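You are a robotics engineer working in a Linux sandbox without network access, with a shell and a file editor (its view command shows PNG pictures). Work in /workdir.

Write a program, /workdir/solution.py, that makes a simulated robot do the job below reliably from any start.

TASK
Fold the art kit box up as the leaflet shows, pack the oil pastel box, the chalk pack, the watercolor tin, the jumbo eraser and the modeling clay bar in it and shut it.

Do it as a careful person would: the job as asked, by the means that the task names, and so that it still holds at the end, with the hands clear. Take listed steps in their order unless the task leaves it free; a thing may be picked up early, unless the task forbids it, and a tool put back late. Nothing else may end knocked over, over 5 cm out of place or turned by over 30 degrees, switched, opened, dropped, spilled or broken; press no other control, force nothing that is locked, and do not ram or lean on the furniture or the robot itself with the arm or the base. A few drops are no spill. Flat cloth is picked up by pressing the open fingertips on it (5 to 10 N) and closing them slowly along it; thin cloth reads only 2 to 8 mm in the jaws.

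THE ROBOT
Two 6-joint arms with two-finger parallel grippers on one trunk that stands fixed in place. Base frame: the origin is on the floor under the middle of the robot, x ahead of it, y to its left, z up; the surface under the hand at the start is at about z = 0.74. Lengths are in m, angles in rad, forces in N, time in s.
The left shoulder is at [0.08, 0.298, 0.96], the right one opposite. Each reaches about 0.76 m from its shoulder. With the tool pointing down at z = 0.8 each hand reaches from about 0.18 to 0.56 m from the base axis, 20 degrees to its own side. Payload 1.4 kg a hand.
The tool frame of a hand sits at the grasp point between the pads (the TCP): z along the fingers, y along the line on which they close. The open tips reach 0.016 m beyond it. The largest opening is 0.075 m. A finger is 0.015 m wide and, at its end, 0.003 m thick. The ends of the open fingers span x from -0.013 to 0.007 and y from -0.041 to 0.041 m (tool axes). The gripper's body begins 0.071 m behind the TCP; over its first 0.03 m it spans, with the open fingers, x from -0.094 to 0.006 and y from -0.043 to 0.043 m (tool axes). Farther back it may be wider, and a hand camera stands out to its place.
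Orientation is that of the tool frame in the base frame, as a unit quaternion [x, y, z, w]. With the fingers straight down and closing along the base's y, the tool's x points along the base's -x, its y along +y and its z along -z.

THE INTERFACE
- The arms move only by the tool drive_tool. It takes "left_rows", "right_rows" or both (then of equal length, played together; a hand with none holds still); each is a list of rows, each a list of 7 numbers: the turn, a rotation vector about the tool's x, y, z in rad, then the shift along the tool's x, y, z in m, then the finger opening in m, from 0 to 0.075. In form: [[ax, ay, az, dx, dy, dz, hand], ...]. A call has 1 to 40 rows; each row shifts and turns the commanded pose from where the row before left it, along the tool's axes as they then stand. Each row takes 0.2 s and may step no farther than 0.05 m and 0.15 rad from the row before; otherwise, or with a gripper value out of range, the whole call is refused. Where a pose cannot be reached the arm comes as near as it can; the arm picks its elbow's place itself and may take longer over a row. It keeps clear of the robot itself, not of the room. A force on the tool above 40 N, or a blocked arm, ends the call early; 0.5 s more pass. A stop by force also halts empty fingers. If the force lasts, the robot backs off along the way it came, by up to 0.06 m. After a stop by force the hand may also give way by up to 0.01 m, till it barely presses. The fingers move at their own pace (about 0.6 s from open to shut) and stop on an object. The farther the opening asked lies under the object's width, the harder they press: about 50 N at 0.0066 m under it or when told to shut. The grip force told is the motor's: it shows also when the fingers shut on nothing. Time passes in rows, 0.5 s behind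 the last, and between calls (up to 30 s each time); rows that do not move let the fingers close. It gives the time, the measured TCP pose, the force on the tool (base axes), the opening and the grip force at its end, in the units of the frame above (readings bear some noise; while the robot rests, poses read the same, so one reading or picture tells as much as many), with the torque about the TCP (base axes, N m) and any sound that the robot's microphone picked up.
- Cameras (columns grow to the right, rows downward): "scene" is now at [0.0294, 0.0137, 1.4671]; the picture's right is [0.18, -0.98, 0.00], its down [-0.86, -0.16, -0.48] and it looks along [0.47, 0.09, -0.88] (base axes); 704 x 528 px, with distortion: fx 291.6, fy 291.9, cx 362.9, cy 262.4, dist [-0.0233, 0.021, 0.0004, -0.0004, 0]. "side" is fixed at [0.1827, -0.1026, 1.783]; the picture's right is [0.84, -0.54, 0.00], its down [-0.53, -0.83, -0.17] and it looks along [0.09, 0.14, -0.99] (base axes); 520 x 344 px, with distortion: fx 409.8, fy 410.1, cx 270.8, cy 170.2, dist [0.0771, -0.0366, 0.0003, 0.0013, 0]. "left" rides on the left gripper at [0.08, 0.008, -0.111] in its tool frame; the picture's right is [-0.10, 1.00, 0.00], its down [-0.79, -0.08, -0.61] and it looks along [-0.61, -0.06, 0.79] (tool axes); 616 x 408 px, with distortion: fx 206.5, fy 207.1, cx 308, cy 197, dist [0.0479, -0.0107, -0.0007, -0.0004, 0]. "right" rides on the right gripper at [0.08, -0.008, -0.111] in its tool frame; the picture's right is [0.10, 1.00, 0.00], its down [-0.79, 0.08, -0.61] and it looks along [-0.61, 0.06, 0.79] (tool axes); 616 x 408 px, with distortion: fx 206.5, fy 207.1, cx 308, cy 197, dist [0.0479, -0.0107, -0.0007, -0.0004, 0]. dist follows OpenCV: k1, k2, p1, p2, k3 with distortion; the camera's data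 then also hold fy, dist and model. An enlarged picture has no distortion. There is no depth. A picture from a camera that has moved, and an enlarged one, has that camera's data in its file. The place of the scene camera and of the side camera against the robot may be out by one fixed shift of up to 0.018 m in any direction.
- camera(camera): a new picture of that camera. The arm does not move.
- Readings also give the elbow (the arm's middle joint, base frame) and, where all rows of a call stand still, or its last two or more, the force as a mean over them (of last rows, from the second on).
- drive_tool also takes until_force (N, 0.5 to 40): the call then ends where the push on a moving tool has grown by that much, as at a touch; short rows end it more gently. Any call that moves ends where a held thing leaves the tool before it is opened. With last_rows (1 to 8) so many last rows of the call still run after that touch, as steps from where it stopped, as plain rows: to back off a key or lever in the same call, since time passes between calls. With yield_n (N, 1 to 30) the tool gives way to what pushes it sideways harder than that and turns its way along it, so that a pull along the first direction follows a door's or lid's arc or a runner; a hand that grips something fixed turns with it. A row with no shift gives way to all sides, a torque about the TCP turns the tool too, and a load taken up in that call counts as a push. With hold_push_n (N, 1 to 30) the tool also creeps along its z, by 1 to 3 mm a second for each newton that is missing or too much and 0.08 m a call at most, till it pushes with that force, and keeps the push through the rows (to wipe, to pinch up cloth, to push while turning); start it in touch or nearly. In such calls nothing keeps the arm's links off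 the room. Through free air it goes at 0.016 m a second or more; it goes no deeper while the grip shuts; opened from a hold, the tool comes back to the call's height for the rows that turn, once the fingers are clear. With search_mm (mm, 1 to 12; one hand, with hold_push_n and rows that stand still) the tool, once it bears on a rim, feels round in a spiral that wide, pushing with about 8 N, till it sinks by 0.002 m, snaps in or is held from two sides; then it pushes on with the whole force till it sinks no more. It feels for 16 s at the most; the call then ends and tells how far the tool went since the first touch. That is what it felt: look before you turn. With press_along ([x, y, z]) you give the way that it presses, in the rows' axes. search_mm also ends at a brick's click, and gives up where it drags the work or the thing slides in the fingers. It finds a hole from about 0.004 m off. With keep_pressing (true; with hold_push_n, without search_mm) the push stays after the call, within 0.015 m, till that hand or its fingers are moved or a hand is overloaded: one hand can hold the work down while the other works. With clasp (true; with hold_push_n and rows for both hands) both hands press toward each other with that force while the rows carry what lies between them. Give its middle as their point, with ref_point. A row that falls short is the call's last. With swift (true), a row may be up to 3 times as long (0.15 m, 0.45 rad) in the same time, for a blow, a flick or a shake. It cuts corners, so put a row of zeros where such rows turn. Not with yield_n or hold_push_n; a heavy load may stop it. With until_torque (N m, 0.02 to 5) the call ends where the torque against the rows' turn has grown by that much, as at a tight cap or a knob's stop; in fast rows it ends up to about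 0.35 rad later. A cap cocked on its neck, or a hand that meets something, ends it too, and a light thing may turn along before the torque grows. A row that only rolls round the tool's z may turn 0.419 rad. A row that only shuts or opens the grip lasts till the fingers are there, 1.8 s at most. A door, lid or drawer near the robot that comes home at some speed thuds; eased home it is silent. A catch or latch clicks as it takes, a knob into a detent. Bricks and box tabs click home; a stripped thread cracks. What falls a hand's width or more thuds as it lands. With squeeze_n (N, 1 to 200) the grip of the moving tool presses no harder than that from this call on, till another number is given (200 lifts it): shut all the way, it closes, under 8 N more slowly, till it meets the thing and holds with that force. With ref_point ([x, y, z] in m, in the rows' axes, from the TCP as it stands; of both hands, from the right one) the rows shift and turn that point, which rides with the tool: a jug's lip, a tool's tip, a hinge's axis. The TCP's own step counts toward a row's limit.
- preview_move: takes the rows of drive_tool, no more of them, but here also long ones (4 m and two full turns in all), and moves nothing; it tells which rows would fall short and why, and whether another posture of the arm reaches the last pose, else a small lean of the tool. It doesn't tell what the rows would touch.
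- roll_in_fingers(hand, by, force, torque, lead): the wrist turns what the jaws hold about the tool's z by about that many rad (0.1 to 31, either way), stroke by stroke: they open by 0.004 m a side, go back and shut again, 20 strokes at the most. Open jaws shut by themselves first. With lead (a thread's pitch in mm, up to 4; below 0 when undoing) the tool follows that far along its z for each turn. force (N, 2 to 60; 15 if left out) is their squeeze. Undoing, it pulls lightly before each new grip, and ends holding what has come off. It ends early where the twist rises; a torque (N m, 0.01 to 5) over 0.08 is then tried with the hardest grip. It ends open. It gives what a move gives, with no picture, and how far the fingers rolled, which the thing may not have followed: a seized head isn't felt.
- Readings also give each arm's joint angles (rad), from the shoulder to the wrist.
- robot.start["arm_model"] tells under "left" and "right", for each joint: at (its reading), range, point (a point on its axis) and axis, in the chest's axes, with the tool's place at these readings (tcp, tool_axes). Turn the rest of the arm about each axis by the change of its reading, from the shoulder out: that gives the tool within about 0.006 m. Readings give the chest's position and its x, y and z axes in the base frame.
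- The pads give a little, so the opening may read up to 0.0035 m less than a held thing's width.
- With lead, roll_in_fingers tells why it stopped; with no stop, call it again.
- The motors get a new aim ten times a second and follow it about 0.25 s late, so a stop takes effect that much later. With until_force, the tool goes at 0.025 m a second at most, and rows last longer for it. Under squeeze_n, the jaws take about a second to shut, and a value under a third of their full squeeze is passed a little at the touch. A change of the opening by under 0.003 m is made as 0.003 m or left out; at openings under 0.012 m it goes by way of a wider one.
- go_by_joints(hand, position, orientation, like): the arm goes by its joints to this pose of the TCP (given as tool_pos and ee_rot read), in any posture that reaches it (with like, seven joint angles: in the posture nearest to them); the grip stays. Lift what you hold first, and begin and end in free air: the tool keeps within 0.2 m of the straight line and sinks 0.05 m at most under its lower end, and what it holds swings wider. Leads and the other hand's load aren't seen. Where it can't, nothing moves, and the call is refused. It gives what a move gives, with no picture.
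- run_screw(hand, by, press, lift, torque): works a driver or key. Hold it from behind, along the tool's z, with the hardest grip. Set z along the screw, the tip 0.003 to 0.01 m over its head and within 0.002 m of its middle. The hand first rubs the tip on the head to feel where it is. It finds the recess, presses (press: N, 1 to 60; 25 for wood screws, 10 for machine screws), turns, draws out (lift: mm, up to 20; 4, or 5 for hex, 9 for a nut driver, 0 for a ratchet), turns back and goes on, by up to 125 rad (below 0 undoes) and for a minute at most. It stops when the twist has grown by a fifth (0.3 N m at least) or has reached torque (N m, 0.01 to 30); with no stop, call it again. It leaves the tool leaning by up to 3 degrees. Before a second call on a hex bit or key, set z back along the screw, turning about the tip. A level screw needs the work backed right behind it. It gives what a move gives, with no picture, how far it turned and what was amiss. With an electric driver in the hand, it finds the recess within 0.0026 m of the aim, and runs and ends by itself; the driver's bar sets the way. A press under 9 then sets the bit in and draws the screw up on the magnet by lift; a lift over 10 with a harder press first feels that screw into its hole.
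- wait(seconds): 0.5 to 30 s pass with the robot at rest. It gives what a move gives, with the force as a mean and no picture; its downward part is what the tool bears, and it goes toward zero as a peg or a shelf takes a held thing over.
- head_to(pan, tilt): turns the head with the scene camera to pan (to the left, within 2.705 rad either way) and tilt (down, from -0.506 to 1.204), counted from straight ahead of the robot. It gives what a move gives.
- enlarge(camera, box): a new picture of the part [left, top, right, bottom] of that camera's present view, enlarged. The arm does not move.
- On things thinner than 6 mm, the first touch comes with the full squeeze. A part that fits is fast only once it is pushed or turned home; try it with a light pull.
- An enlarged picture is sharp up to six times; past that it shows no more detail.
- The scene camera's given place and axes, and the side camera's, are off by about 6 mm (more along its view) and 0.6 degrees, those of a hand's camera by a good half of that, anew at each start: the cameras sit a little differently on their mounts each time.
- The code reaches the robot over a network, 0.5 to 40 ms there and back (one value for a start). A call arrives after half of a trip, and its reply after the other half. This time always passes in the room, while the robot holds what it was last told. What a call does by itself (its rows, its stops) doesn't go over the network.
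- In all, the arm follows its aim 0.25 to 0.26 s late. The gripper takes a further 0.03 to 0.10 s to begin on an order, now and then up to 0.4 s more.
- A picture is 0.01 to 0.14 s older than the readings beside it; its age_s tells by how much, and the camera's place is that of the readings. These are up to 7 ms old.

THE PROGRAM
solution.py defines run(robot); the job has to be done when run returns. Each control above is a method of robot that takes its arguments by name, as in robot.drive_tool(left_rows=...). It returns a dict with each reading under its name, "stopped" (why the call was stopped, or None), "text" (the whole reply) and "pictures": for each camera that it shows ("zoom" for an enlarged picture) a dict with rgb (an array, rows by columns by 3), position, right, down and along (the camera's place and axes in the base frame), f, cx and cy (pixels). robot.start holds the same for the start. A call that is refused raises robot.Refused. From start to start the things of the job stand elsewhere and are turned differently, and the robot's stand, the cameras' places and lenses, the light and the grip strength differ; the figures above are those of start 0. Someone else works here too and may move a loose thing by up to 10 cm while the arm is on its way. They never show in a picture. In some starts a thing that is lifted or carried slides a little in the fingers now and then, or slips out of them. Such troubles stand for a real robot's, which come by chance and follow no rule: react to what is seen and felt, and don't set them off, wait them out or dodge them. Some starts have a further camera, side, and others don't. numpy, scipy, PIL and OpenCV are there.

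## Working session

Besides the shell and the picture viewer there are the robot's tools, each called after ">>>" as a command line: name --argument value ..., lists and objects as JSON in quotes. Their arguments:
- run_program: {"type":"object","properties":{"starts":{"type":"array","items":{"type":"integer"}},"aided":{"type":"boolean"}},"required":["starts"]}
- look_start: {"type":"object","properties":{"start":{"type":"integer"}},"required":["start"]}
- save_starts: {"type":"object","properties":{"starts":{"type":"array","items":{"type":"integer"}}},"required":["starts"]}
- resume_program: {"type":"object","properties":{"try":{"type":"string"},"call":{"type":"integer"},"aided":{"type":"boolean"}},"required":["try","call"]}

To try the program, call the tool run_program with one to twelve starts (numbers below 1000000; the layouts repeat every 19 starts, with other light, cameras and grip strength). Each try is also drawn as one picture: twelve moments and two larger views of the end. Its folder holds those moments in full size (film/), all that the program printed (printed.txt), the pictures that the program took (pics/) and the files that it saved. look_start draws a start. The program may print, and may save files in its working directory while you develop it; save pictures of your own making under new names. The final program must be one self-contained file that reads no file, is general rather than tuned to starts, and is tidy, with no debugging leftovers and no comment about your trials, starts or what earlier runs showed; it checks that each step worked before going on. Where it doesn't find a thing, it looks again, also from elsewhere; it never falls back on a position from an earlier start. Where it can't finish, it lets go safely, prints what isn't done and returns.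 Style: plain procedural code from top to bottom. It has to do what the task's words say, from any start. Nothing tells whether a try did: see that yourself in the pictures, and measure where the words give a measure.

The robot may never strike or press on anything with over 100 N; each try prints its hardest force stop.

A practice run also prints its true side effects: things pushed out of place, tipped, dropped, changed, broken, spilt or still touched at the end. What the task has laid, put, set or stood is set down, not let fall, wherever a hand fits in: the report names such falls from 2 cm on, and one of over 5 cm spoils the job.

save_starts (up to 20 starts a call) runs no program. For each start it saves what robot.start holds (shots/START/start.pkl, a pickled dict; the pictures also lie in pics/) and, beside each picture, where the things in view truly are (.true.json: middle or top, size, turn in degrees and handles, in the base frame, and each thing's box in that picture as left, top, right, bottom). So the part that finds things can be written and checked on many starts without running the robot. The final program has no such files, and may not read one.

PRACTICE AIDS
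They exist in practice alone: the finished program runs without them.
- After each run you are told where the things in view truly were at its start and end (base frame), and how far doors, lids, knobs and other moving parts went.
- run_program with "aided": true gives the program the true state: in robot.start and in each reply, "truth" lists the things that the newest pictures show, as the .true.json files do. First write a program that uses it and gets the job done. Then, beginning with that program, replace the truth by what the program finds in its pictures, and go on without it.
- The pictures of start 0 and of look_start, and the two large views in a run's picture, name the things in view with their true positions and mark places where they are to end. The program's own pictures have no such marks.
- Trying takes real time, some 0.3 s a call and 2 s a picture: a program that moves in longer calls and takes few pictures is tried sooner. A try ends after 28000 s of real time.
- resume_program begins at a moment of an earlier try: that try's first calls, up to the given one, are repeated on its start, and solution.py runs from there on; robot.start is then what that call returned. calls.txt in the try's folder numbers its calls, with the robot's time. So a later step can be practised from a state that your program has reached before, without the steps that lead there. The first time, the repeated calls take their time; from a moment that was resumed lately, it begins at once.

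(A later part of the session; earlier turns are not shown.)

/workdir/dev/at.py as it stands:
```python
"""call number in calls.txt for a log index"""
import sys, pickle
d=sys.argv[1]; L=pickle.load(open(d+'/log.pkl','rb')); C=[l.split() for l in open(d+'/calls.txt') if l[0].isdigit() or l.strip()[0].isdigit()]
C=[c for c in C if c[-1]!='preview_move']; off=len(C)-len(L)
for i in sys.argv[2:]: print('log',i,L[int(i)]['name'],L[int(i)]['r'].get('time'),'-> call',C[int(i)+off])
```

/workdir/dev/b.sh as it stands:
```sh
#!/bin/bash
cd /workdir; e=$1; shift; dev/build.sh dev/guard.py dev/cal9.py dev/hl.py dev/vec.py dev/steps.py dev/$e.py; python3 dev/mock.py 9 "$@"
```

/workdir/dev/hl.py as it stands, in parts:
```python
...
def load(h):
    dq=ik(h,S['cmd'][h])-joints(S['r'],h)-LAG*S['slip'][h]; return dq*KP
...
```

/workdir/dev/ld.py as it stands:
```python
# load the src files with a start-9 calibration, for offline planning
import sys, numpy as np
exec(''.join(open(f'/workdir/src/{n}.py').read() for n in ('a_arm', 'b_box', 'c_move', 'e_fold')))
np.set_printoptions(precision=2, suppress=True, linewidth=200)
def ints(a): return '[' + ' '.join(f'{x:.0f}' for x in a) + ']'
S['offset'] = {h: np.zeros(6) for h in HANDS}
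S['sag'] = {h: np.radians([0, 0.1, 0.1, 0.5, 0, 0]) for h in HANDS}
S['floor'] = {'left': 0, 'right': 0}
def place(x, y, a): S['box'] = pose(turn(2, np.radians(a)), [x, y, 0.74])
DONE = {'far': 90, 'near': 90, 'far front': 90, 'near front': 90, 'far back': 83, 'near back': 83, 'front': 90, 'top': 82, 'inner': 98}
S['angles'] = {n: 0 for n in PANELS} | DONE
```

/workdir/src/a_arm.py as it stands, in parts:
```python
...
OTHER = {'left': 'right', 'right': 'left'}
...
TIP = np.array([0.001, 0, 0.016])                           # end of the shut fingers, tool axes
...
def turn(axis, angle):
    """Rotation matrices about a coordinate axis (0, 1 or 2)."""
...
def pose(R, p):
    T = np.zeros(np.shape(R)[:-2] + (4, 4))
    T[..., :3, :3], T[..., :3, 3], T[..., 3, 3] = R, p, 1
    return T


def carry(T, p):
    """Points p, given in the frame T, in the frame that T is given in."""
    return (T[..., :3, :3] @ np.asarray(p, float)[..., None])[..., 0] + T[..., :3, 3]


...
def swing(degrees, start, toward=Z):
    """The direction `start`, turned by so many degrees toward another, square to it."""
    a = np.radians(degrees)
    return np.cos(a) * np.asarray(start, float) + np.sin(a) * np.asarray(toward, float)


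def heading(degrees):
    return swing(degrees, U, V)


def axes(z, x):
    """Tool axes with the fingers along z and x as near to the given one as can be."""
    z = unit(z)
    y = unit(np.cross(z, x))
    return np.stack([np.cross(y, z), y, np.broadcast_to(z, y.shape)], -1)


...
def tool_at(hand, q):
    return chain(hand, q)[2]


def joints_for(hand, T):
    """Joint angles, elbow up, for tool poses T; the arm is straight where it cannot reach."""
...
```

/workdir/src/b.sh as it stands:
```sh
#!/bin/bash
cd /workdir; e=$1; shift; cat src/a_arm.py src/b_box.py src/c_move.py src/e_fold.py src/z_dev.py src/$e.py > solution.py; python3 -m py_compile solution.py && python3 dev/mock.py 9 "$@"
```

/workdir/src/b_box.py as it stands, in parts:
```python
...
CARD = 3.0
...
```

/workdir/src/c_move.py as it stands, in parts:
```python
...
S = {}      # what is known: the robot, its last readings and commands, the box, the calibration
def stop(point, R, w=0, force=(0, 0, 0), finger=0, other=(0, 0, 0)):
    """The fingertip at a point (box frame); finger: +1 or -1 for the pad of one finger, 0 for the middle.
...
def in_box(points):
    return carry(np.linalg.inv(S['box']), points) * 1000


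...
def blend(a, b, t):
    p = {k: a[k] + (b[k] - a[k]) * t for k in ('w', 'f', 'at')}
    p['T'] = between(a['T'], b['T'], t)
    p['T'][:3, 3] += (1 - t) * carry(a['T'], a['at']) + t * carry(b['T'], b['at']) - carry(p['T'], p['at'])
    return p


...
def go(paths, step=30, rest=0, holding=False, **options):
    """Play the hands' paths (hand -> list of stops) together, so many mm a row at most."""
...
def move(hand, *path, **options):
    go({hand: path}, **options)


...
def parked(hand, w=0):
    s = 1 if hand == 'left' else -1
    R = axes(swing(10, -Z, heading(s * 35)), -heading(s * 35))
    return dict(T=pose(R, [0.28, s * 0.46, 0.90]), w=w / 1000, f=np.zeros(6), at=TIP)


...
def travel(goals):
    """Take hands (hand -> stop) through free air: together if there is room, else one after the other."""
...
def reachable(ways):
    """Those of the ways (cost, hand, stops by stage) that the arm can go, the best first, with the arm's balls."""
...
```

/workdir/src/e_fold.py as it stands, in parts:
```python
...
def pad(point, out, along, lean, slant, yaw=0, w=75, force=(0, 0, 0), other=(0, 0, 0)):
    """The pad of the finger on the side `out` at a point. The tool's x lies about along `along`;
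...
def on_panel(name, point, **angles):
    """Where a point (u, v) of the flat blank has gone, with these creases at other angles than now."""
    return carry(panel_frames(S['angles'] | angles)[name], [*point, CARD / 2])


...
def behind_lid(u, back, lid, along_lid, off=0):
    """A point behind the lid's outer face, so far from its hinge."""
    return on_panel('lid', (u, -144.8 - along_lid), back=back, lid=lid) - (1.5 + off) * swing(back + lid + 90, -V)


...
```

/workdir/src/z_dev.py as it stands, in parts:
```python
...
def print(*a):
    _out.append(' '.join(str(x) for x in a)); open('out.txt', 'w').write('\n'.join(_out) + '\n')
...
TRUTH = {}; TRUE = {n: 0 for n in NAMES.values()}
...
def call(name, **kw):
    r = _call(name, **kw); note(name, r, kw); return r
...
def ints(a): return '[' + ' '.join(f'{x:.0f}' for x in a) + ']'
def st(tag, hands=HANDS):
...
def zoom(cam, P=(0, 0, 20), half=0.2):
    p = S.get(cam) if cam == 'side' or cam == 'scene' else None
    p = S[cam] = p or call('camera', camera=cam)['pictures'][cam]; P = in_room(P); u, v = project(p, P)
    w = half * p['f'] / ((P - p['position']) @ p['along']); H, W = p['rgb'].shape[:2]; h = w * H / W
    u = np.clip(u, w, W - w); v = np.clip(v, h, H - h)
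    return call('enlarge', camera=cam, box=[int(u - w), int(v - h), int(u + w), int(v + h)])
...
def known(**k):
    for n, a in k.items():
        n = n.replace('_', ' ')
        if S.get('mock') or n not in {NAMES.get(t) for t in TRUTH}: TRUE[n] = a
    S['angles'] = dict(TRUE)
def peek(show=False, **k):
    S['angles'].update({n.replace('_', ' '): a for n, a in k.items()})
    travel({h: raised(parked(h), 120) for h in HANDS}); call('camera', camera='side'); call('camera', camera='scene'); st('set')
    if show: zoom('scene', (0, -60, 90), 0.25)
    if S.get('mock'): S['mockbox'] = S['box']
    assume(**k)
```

```bash
cd /workdir
python3 - <<'E'
import json,glob,numpy as np
for s in range(19):
    T={}
    for f in glob.glob(f'shots/{s}/pics/*.true.json'):
        for t in json.load(open(f))['things']: T[t['name']]=t
    o=f"{s:2d} "
    b=T.get('art kit box'); o+=f"box {b['centre'][0]:.2f} {b['centre'][1]:5.2f} {(b['yaw']%360)-180:4.0f} |" if b else 'box ?              |'
    for n in ('oil pastel box','chalk pack','watercolor tin','jumbo eraser','modeling clay bar'):
        t=T.get(n)
        if not t: o+='        ?            |'; continue
        x,y=t['centre'][:2]; r=np.hypot(x-.06,y-.3); h=np.degrees(np.arctan2(y-.3,x-.06)); d=(t['yaw']-h+90)%180-90
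        o+=f" {x:.2f} {y:5.2f} r{r:.2f} {d:4.0f} |"
    print(o)
print(T['oil pastel box']); print(T.keys())
E
```

```text
 0 box 0.41 -0.03  -36 | 0.50  0.30 r0.44  -76 | 0.42  0.30 r0.36  -80 | 0.35  0.27 r0.29  -70 | 0.28  0.27 r0.23  -72 | 0.23  0.25 r0.18  -58 |
 1 box 0.35 -0.22   17 | 0.51  0.10 r0.49  -75 | 0.44  0.13 r0.41  -79 | 0.36  0.13 r0.35  -70 | 0.30  0.16 r0.28  -73 | 0.25  0.16 r0.23  -61 |
 2 box 0.45 -0.14  -28 | 0.54  0.16 r0.50  -71 | 0.47  0.17 r0.43  -73 | 0.39  0.16 r0.36  -64 | 0.33  0.17 r0.30  -65 | 0.27  0.15 r0.26  -52 |
 3 box 0.48 -0.11  -14 | 0.36  0.25 r0.31  -44 | 0.43  0.28 r0.38  -55 | 0.49  0.33 r0.43  -58 | 0.55  0.36 r0.49  -65 | 0.59  0.40 r0.54  -64 |
 4 box 0.32 -0.24    4 | 0.19  0.15 r0.20  -32 | 0.27  0.15 r0.26  -49 | 0.34  0.17 r0.31  -56 | 0.40  0.16 r0.37  -63 | 0.46  0.18 r0.42  -65 |
 5 box 0.39 -0.12   14 | 0.54  0.20 r0.49  -66 | 0.46  0.20 r0.42  -68 | 0.39  0.17 r0.36  -57 | 0.33  0.17 r0.30  -56 | 0.27  0.15 r0.26  -43 |
 6 box 0.36 -0.23   -2 | 0.48  0.14 r0.45  -75 | 0.41  0.16 r0.38  -78 | 0.33  0.16 r0.31  -69 | 0.27  0.18 r0.24  -70 | 0.21  0.18 r0.20  -57 |
 7 box 0.37 -0.05    2 | 0.51  0.25 r0.45  -82 | 0.43  0.26 r0.38  -86 | 0.36  0.25 r0.31  -79 | 0.30  0.26 r0.24  -83 | 0.24  0.25 r0.19  -73 |
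 8 box 0.41 -0.12  -10 | 0.57  0.26 r0.51  -74 | 0.49  0.26 r0.43  -77 | 0.42  0.24 r0.36  -68 | 0.35  0.24 r0.30  -70 | 0.30  0.21 r0.25  -58 |
 9 box 0.39 -0.12   -8 | 0.49  0.24 r0.44  -69 | 0.42  0.24 r0.36  -70 | 0.35  0.21 r0.30  -59 | 0.28  0.21 r0.24  -58 | 0.23  0.19 r0.20  -42 |
10 box 0.35 -0.23  -25 | 0.24  0.10 r0.27  -39 | 0.32  0.08 r0.34  -51 | 0.39  0.10 r0.39  -56 | 0.46  0.09 r0.45  -63 | 0.52  0.10 r0.50  -63 |
11 box 0.39 -0.21  -10 | 0.24  0.16 r0.23  -54 | 0.32  0.14 r0.30  -64 | 0.39  0.15 r0.37  -67 | 0.46  0.13 r0.43  -73 | 0.51  0.14 r0.48  -72 |
12 box 0.46 -0.25   -1 | 0.58  0.15 r0.54  -72 | 0.50  0.16 r0.46  -74 | 0.43  0.15 r0.40  -65 | 0.36  0.16 r0.34  -67 | 0.31  0.15 r0.29  -56 |
13 box 0.47 -0.14  -22 | 0.60  0.17 r0.55  -82 | 0.52  0.19 r0.47  -86 | 0.45  0.19 r0.40  -80 | 0.39  0.21 r0.34  -84 | 0.33  0.20 r0.28  -76 |
14 box 0.42 -0.05   -7 | 0.62  0.25 r0.57  -79 | 0.55  0.26 r0.49  -83 | 0.47  0.24 r0.42  -76 | 0.41  0.25 r0.35  -80 | 0.35  0.23 r0.30  -71 |
15 box 0.48 -0.25  -15 | 0.62  0.12 r0.59  -69 | 0.54  0.13 r0.51  -71 | 0.47  0.12 r0.45  -63 | 0.40  0.13 r0.38  -64 | 0.34  0.12 r0.34  -54 |
16 box 0.35 -0.01  -30 | 0.51  0.27 r0.45   85 | 0.43  0.29 r0.38   78 | 0.36  0.29 r0.30   82 | 0.30  0.32 r0.24   73 | 0.24  0.32 r0.18   75 |
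17 box 0.38 -0.22   -4 | 0.56  0.15 r0.52  -65 | 0.48  0.16 r0.44  -66 | 0.41  0.14 r0.38  -56 | 0.34  0.14 r0.32  -56 | 0.29  0.12 r0.29  -43 |
18 box 0.49 -0.09  -27 | 0.67  0.25 r0.61  -76 | 0.59  0.25 r0.53  -79 | 0.52  0.23 r0.46  -72 | 0.45  0.24 r0.40  -75 | 0.40  0.22 r0.35  -66 |
{'name': 'oil pastel box', 'centre': [0.667, 0.253, 0.754], 'size': [0.09, 0.05, 0.018], 'yaw': -80.0, 'tilt': 0, 'foot_top_z': [0.745, 0.763], 'box': [313, 239, 353, 263]}
dict_keys(['art kit box', 'oil pastel box', 'art kit box inside', 'chalk pack', 'watercolor tin', 'jumbo eraser', 'modeling clay bar', 'art kit box right back ear', 'art kit box right side', 'art kit box right front ear', 'supplies mat', 'art kit box right lid wing', 'art kit box back wall', 'art kit box lid', 'art kit box inner wall', 'art kit box wall top'])
```

```bash
cd /workdir && cat > src/f_pack.py <<'E'


# ---------------------------------------------------------------- packing

MAT = 5.0
# Length, width and height, the squeeze that it takes, and its place in the box (u, v, way of its length).
SUPPLIES = {
    'chalk pack': ((85, 44, 21), 12, (38, -15, U)),
    'watercolor tin': ((100, 40, 17), 12, (36, 38, U)),
    'modeling clay bar': ((75, 28, 20), 6, (22, -62, U)),
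    'oil pastel box': ((90, 50, 18), 12, (-58, -28, V)),
    'jumbo eraser': ((62, 26, 18), 6, (-56, 45, U))}


def packing_stops(hand, name, middle, length, slot, slant, lean):
    """Take a thing (its middle's place under it, the way of its length) across its width and set it on its slot."""
    (_, width, _), _, (u, v, _) = SUPPLIES[name]

    def at(foot, along, w, up=0, leaning=0, press=0):
        down = swing(leaning, swing(slant, -Z, -along), np.cross(Z, along))
        low = 5 + abs(np.sin(np.radians(leaning))) * width / 2
        return stop(foot + (low + up + S['floor'][hand]) * Z, axes(down, swing(slant, along, -Z)), w, -press * Z)

    place, wide = np.array([u, v, CARD]), min(width + 22, 75)
    over = [at(middle, length, 0, 66), at(place, slot, 0, 66)]
    q = np.linspace(*[joints_for(hand, p['T']) for p in over], 12)[1:-1]
    across = [dict(over[0], T=pose(turn(2, np.arctan2(*T[1::-1, 1]) - np.arctan2(*over[0]['T'][1::-1, 1]))
                                   @ over[0]['T'][:3, :3], [*T[:2, 3], over[0]['T'][2, 3]])) for T in tool_at(hand, q)]
    return dict(near=[at(middle, length, wide, 50, lean)], down=[at(middle, length, wide, 0, lean)],
                grip=[at(middle, length, 0, 0, lean)], lift=[at(middle, length, 0, 15, lean), over[0]],
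                across=across + over[1:], lower=[at(place, slot, 0, 8)], land=[at(place, slot, 0, -2), at(place, slot, 0, -2, press=2)],
                leave=[at(place, slot, width + 5, -1)] * 4 + [at(place, slot, width + 5, 25), at(place, slot, width + 5, 66)])


def pack(name, middle, length):
    squeeze, slot = SUPPLIES[name][1], SUPPLIES[name][2][2]
    _, hand, way, _ = reachable([(slant / 30 + abs(lean) / 4, hand, packing_stops(hand, name, middle, a * length, b * slot, slant, lean))
                                 for hand in HANDS for a in (1, -1) for b in (1, -1) for slant in (0, 10, 20, 28)
                                 for lean in (0, -7, 7)])[0]
    print('plan', name, hand, round(_[0][0][0][0], 2) if 0 else '', (S['box'][:3, :3].T @ way['land'][0]['T'][:3, [0, 2]]).T.round(2).tolist())
    travel({hand: way['near'][0], OTHER[hand]: parked(OTHER[hand])})
    move(hand, *way['down'], step=10); st('down', [hand])
    move(hand, *way['grip'], rest=7, squeeze_n=squeeze); st('grip', [hand])
    move(hand, *way['lift'], *way['across'], *way['lower'], holding=True, step=20); st('over', [hand])
    move(hand, *way['land'], holding=True, step=3); st('land', [hand])
    move(hand, *way['leave'], step=12, squeeze_n=200)
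E
cat >> src/e_fold.py <<'E'


def shut_stops(hand, along, u, slant):
    """The upper finger bears on the lid near its hinge, which keeps the back wall up; the lower one ends behind that wall."""
    def at(back, lid, along_lid, push=0, off=0, lean=45, backing=0):
        point = behind_lid(u, back, lid, along_lid, off + 3) + S['floor'][hand] * Z
        return pad(point, V, along, -lean, slant, 0, 52, push * swing(back + lid + 90, -V), backing * V)

    back, lid = S['angles']['back'], S['angles']['lid']
    return dict(near=[at(back, lid, 235, off=25)], push=[at(back, lid, 175, off=25), at(back, lid, 170, off=5)],
                fold=[at(b, a, d, f) for b, a, d, f in ((30, 35, 165, 0.4), (48, 47, 160, 0.6), (52, 44, 100, 0.8), (58, 42, 40, 2),
                                                        (74, 44, 40, 3), (90, 48, 40, 4.2), (90, 58, 40, 5))] + [at(90, 68, 40, 5.5, lean=40)],
                back=[at(90, 78, 40, 4, lean=37, backing=7)], down=[at(90, 90, 40, 8, lean=25)],
                leave=[at(90, 90, 40, 0, lean=25), at(90, 90, 40, off=50, lean=25)])


def tuck_stops(hand, along, u, slant):
    """A fingertip backs the front wall, then pushes the flap in behind it and presses the lid down."""
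    def at(point, force=(0, 0, 0), lean=48):
        return pad(np.add(point, S['floor'][hand] * Z), V, along, lean, slant, 0, 0, force)

    def on_flap(lid, flap, push=0, off=0):
        outward = -swing(180 + lid + flap, -V)
        point = on_panel('flap', (u, -317.5 - 28), back=90, lid=lid, flap=flap) + (3 + off) * outward
        return at(point, -push * outward)

    now = S['angles']['flap']
    return dict(near=[at([u, 115, 70])], back=[at([u, 115, 35]), at([u, 97, 35]), at([u, 95, 35], -1.5 * V)],
                over=[at([u, 140, 45]), at([u, 165, 100]), at([u, 150, 165]), on_flap(62, now, off=15)],
                fold=[on_flap(66, now + 3, 1), on_flap(68, 60, 3.5), on_flap(70, 80, 6), on_flap(72, 105, 9), on_flap(79, 110, 9.5)],
                off=[on_flap(80, 100, 4), at([u, 105, 72]), at([u, 105, 115], lean=30), at([u, 65, 115], lean=20)],
                press=[at([u, 65, 85], lean=20), at([u, 65, 60], -4 * Z, 20), at([u, 65, 56], -12 * Z, 20)],
                leave=[at([u, 65, 58], lean=20), at([u, 65, 120], lean=20)])


def shut():
    options = [(abs(slant) / 20 + abs(u) / 40, along, u, slant) for along in (U, -U) for u in (-20, 0, 20) for slant in (0, 12, -12, 24, -24)]
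    right, left = (reachable([(cost, hand, stops(hand, *rest)) for cost, *rest in options])[0][2]
                   for hand, stops in (('right', shut_stops), ('left', tuck_stops)))
    for w in (right, left): print('plan', ints(in_box(carry(w['fold'][0]['T'], TIP))), (S['box'][:3, :3].T @ w['fold'][0]['T'][:3, [0, 2]]).T.round(2).tolist())
    travel({'right': right['near'][0], 'left': left['near'][0]})
    go({'right': right['push'], 'left': left['back']}, 15); st('push')
    for part in (right['fold'][:4], right['fold'][4:6], right['fold'][6:7], right['fold'][7:]):
        move('right', *part, step=15, rest=2); st('lid')
    zoom('scene', (0, 0, 60), 0.22)
    move('left', *left['over']); st('over')
    hold = right['fold'][-1]
    for k, p in enumerate(left['fold']):
        go({'left': [p], 'right': [blend(hold, right['back'][0], (k + 1) / len(left['fold']))]}, 8, rest=2); st('tuck')
    zoom('scene', (0, 0, 60), 0.22)
    go({'left': left['off'], 'right': right['down']}, 12); st('off')
    move('left', *left['press'], step=5, rest=5); st('press')
    go({'left': left['leave'], 'right': right['leave']}, 15); st('leave')
E
sed -i 's#src/e_fold.py src/z_dev.py#src/e_fold.py src/f_pack.py src/z_dev.py#' src/b.sh
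sed -i "s/'e_fold'))/'e_fold', 'f_pack'))/" dev/ld.py
cat > src/x5.py <<'E'
def main():
    known(far=90, near=90, near_front=90, near_back=85, far_front=90, far_back=85, front=90, top=82, inner=98, back=15, lid=25, far_wing=100, near_wing=100, flap=38)
    call('camera', camera='scene')
    for name in SUPPLIES:
        t = TRUTH[name]
        if S.get('mock'): t = [t for t in __import__('json').load(open('/workdir/shots/9/pics/000_scene.true.json'))['things'] if t['name'] == name][0]
        m = in_box(t['centre']); m[2] = MAT
        pack(name, m, S['box'][:3, :3].T @ heading(t['yaw']))
        t = TRUTH[name]; print('   ', name, ints(in_box(t['centre'])), t['yaw'], t['tilt'])
    peek(True)
    for name in SUPPLIES: t = TRUTH[name]; print('   ', name, ints(in_box(t['centre'])), t['yaw'], t['tilt'])
    shut(); peek(True)
E
python3 dev/at.py runs/079_start9 46; src/b.sh x5 runs/079_start9 46 2>&1 | tail -20
```

```text
log 46 enlarge None -> call ['559', '917.3', 's', 'enlarge']
plan chalk pack left  [[-0.88, 0.0, -0.47], [0.47, 0.0, -0.88]]
plan watercolor tin left  [[-0.94, 0.0, -0.34], [0.34, 0.0, -0.94]]
plan modeling clay bar right  [[-0.88, 0.0, -0.47], [0.47, 0.0, -0.88]]
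plan oil pastel box left  [[-0.0, 1.0, 0.0], [0.0, 0.0, -1.0]]
plan jumbo eraser left  [[-1.0, 0.0, 0.0], [0.0, 0.0, -1.0]]
plan [20 -230 154] [[-1.0, 0.0, 0.0], [0.0, 0.71, -0.71]]
plan [0 94 120] [[-0.91, 0.0, -0.41], [0.27, -0.74, -0.61]]
call 19 {'right BODY': np.float64(0.002)}
call 20 {'right BODY': np.float64(0.002)}
mock ok 61 calls 154 s
```

```bash
cd /workdir; ls src dev; wc -l src/*.py; cat src/b.sh; cat src/x5.py; cat src/f_pack.py
```

```text
dev:
armfit.py
at.py
b.sh
blocked.py
build.sh
bundle.py
cal9.py
e1.py
e10.py
e11.py
e12.py
e2.py
e3.py
e4.py
e5.py
e6.py
e7.py
e8.py
e9.py
f1.py
fitcam.py
guard.npy
guard.py
guardfit.py
guardfit2.py
guardfit3.py
hl.py
kin.py
kp.py
kpfit.py
ld.py
lg.py
lib.py
mock.py
o.sh
peek.sh
scan.py
steps.py
tab.py
top.py
tq.py
vec.py
viz.py
zooms.sh

src:
a_arm.py
b.sh
b_box.py
c_move.py
e_fold.py
f_pack.py
x1.py
x2.py
x3.py
x4.py
x5.py
z_dev.py
  162 src/a_arm.py
   67 src/b_box.py
  277 src/c_move.py
  408 src/e_fold.py
   46 src/f_pack.py
    5 src/x1.py
    5 src/x2.py
   32 src/x3.py
   36 src/x4.py
   12 src/x5.py
   91 src/z_dev.py
 1141 total
#!/bin/bash
cd /workdir; e=$1; shift; cat src/a_arm.py src/b_box.py src/c_move.py src/e_fold.py src/f_pack.py src/z_dev.py src/$e.py > solution.py; python3 -m py_compile solution.py && python3 dev/mock.py 9 "$@"
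def main():
    known(far=90, near=90, near_front=90, near_back=85, far_front=90, far_back=85, front=90, top=82, inner=98, back=15, lid=25, far_wing=100, near_wing=100, flap=38)
    call('camera', camera='scene')
    for name in SUPPLIES:
        t = TRUTH[name]
        if S.get('mock'): t = [t for t in __import__('json').load(open('/workdir/shots/9/pics/000_scene.true.json'))['things'] if t['name'] == name][0]
        m = in_box(t['centre']); m[2] = MAT
        pack(name, m, S['box'][:3, :3].T @ heading(t['yaw']))
        t = TRUTH[name]; print('   ', name, ints(in_box(t['centre'])), t['yaw'], t['tilt'])
    peek(True)
    for name in SUPPLIES: t = TRUTH[name]; print('   ', name, ints(in_box(t['centre'])), t['yaw'], t['tilt'])
    shut(); peek(True)


# ---------------------------------------------------------------- packing

MAT = 5.0
# Length, width and height, the squeeze that it takes, and its place in the box (u, v, way of its length).
SUPPLIES = {
    'chalk pack': ((85, 44, 21), 12, (38, -15, U)),
    'watercolor tin': ((100, 40, 17), 12, (36, 38, U)),
    'modeling clay bar': ((75, 28, 20), 6, (22, -62, U)),
    'oil pastel box': ((90, 50, 18), 12, (-58, -28, V)),
    'jumbo eraser': ((62, 26, 18), 6, (-56, 45, U))}


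def packing_stops(hand, name, middle, length, slot, slant, lean):
    """Take a thing (its middle's place under it, the way of its length) across its width and set it on its slot."""
    (_, width, _), _, (u, v, _) = SUPPLIES[name]

    def at(foot, along, w, up=0, leaning=0, press=0):
        down = swing(leaning, swing(slant, -Z, -along), np.cross(Z, along))
        low = 5 + abs(np.sin(np.radians(leaning))) * width / 2
        return stop(foot + (low + up + S['floor'][hand]) * Z, axes(down, swing(slant, along, -Z)), w, -press * Z)

    place, wide = np.array([u, v, CARD]), min(width + 22, 75)
    over = [at(middle, length, 0, 66), at(place, slot, 0, 66)]
    q = np.linspace(*[joints_for(hand, p['T']) for p in over], 12)[1:-1]
    across = [dict(over[0], T=pose(turn(2, np.arctan2(*T[1::-1, 1]) - np.arctan2(*over[0]['T'][1::-1, 1]))
                                   @ over[0]['T'][:3, :3], [*T[:2, 3], over[0]['T'][2, 3]])) for T in tool_at(hand, q)]
    return dict(near=[at(middle, length, wide, 50, lean)], down=[at(middle, length, wide, 0, lean)],
                grip=[at(middle, length, 0, 0, lean)], lift=[at(middle, length, 0, 15, lean), over[0]],
                across=across + over[1:], lower=[at(place, slot, 0, 8)], land=[at(place, slot, 0, -2), at(place, slot, 0, -2, press=2)],
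                leave=[at(place, slot, width + 5, -1)] * 4 + [at(place, slot, width + 5, 25), at(place, slot, width + 5, 66)])


def pack(name, middle, length):
    squeeze, slot = SUPPLIES[name][1], SUPPLIES[name][2][2]
    _, hand, way, _ = reachable([(slant / 30 + abs(lean) / 4, hand, packing_stops(hand, name, middle, a * length, b * slot, slant, lean))
                                 for hand in HANDS for a in (1, -1) for b in (1, -1) for slant in (0, 10, 20, 28)
                                 for lean in (0, -7, 7)])[0]
    print('plan', name, hand, round(_[0][0][0][0], 2) if 0 else '', (S['box'][:3, :3].T @ way['land'][0]['T'][:3, [0, 2]]).T.round(2).tolist())
    travel({hand: way['near'][0], OTHER[hand]: parked(OTHER[hand])})
    move(hand, *way['down'], step=10); st('down', [hand])
    move(hand, *way['grip'], rest=7, squeeze_n=squeeze); st('grip', [hand])
    move(hand, *way['lift'], *way['across'], *way['lower'], holding=True, step=20); st('over', [hand])
    move(hand, *way['land'], holding=True, step=3); st('land', [hand])
    move(hand, *way['leave'], step=12, squeeze_n=200)
```

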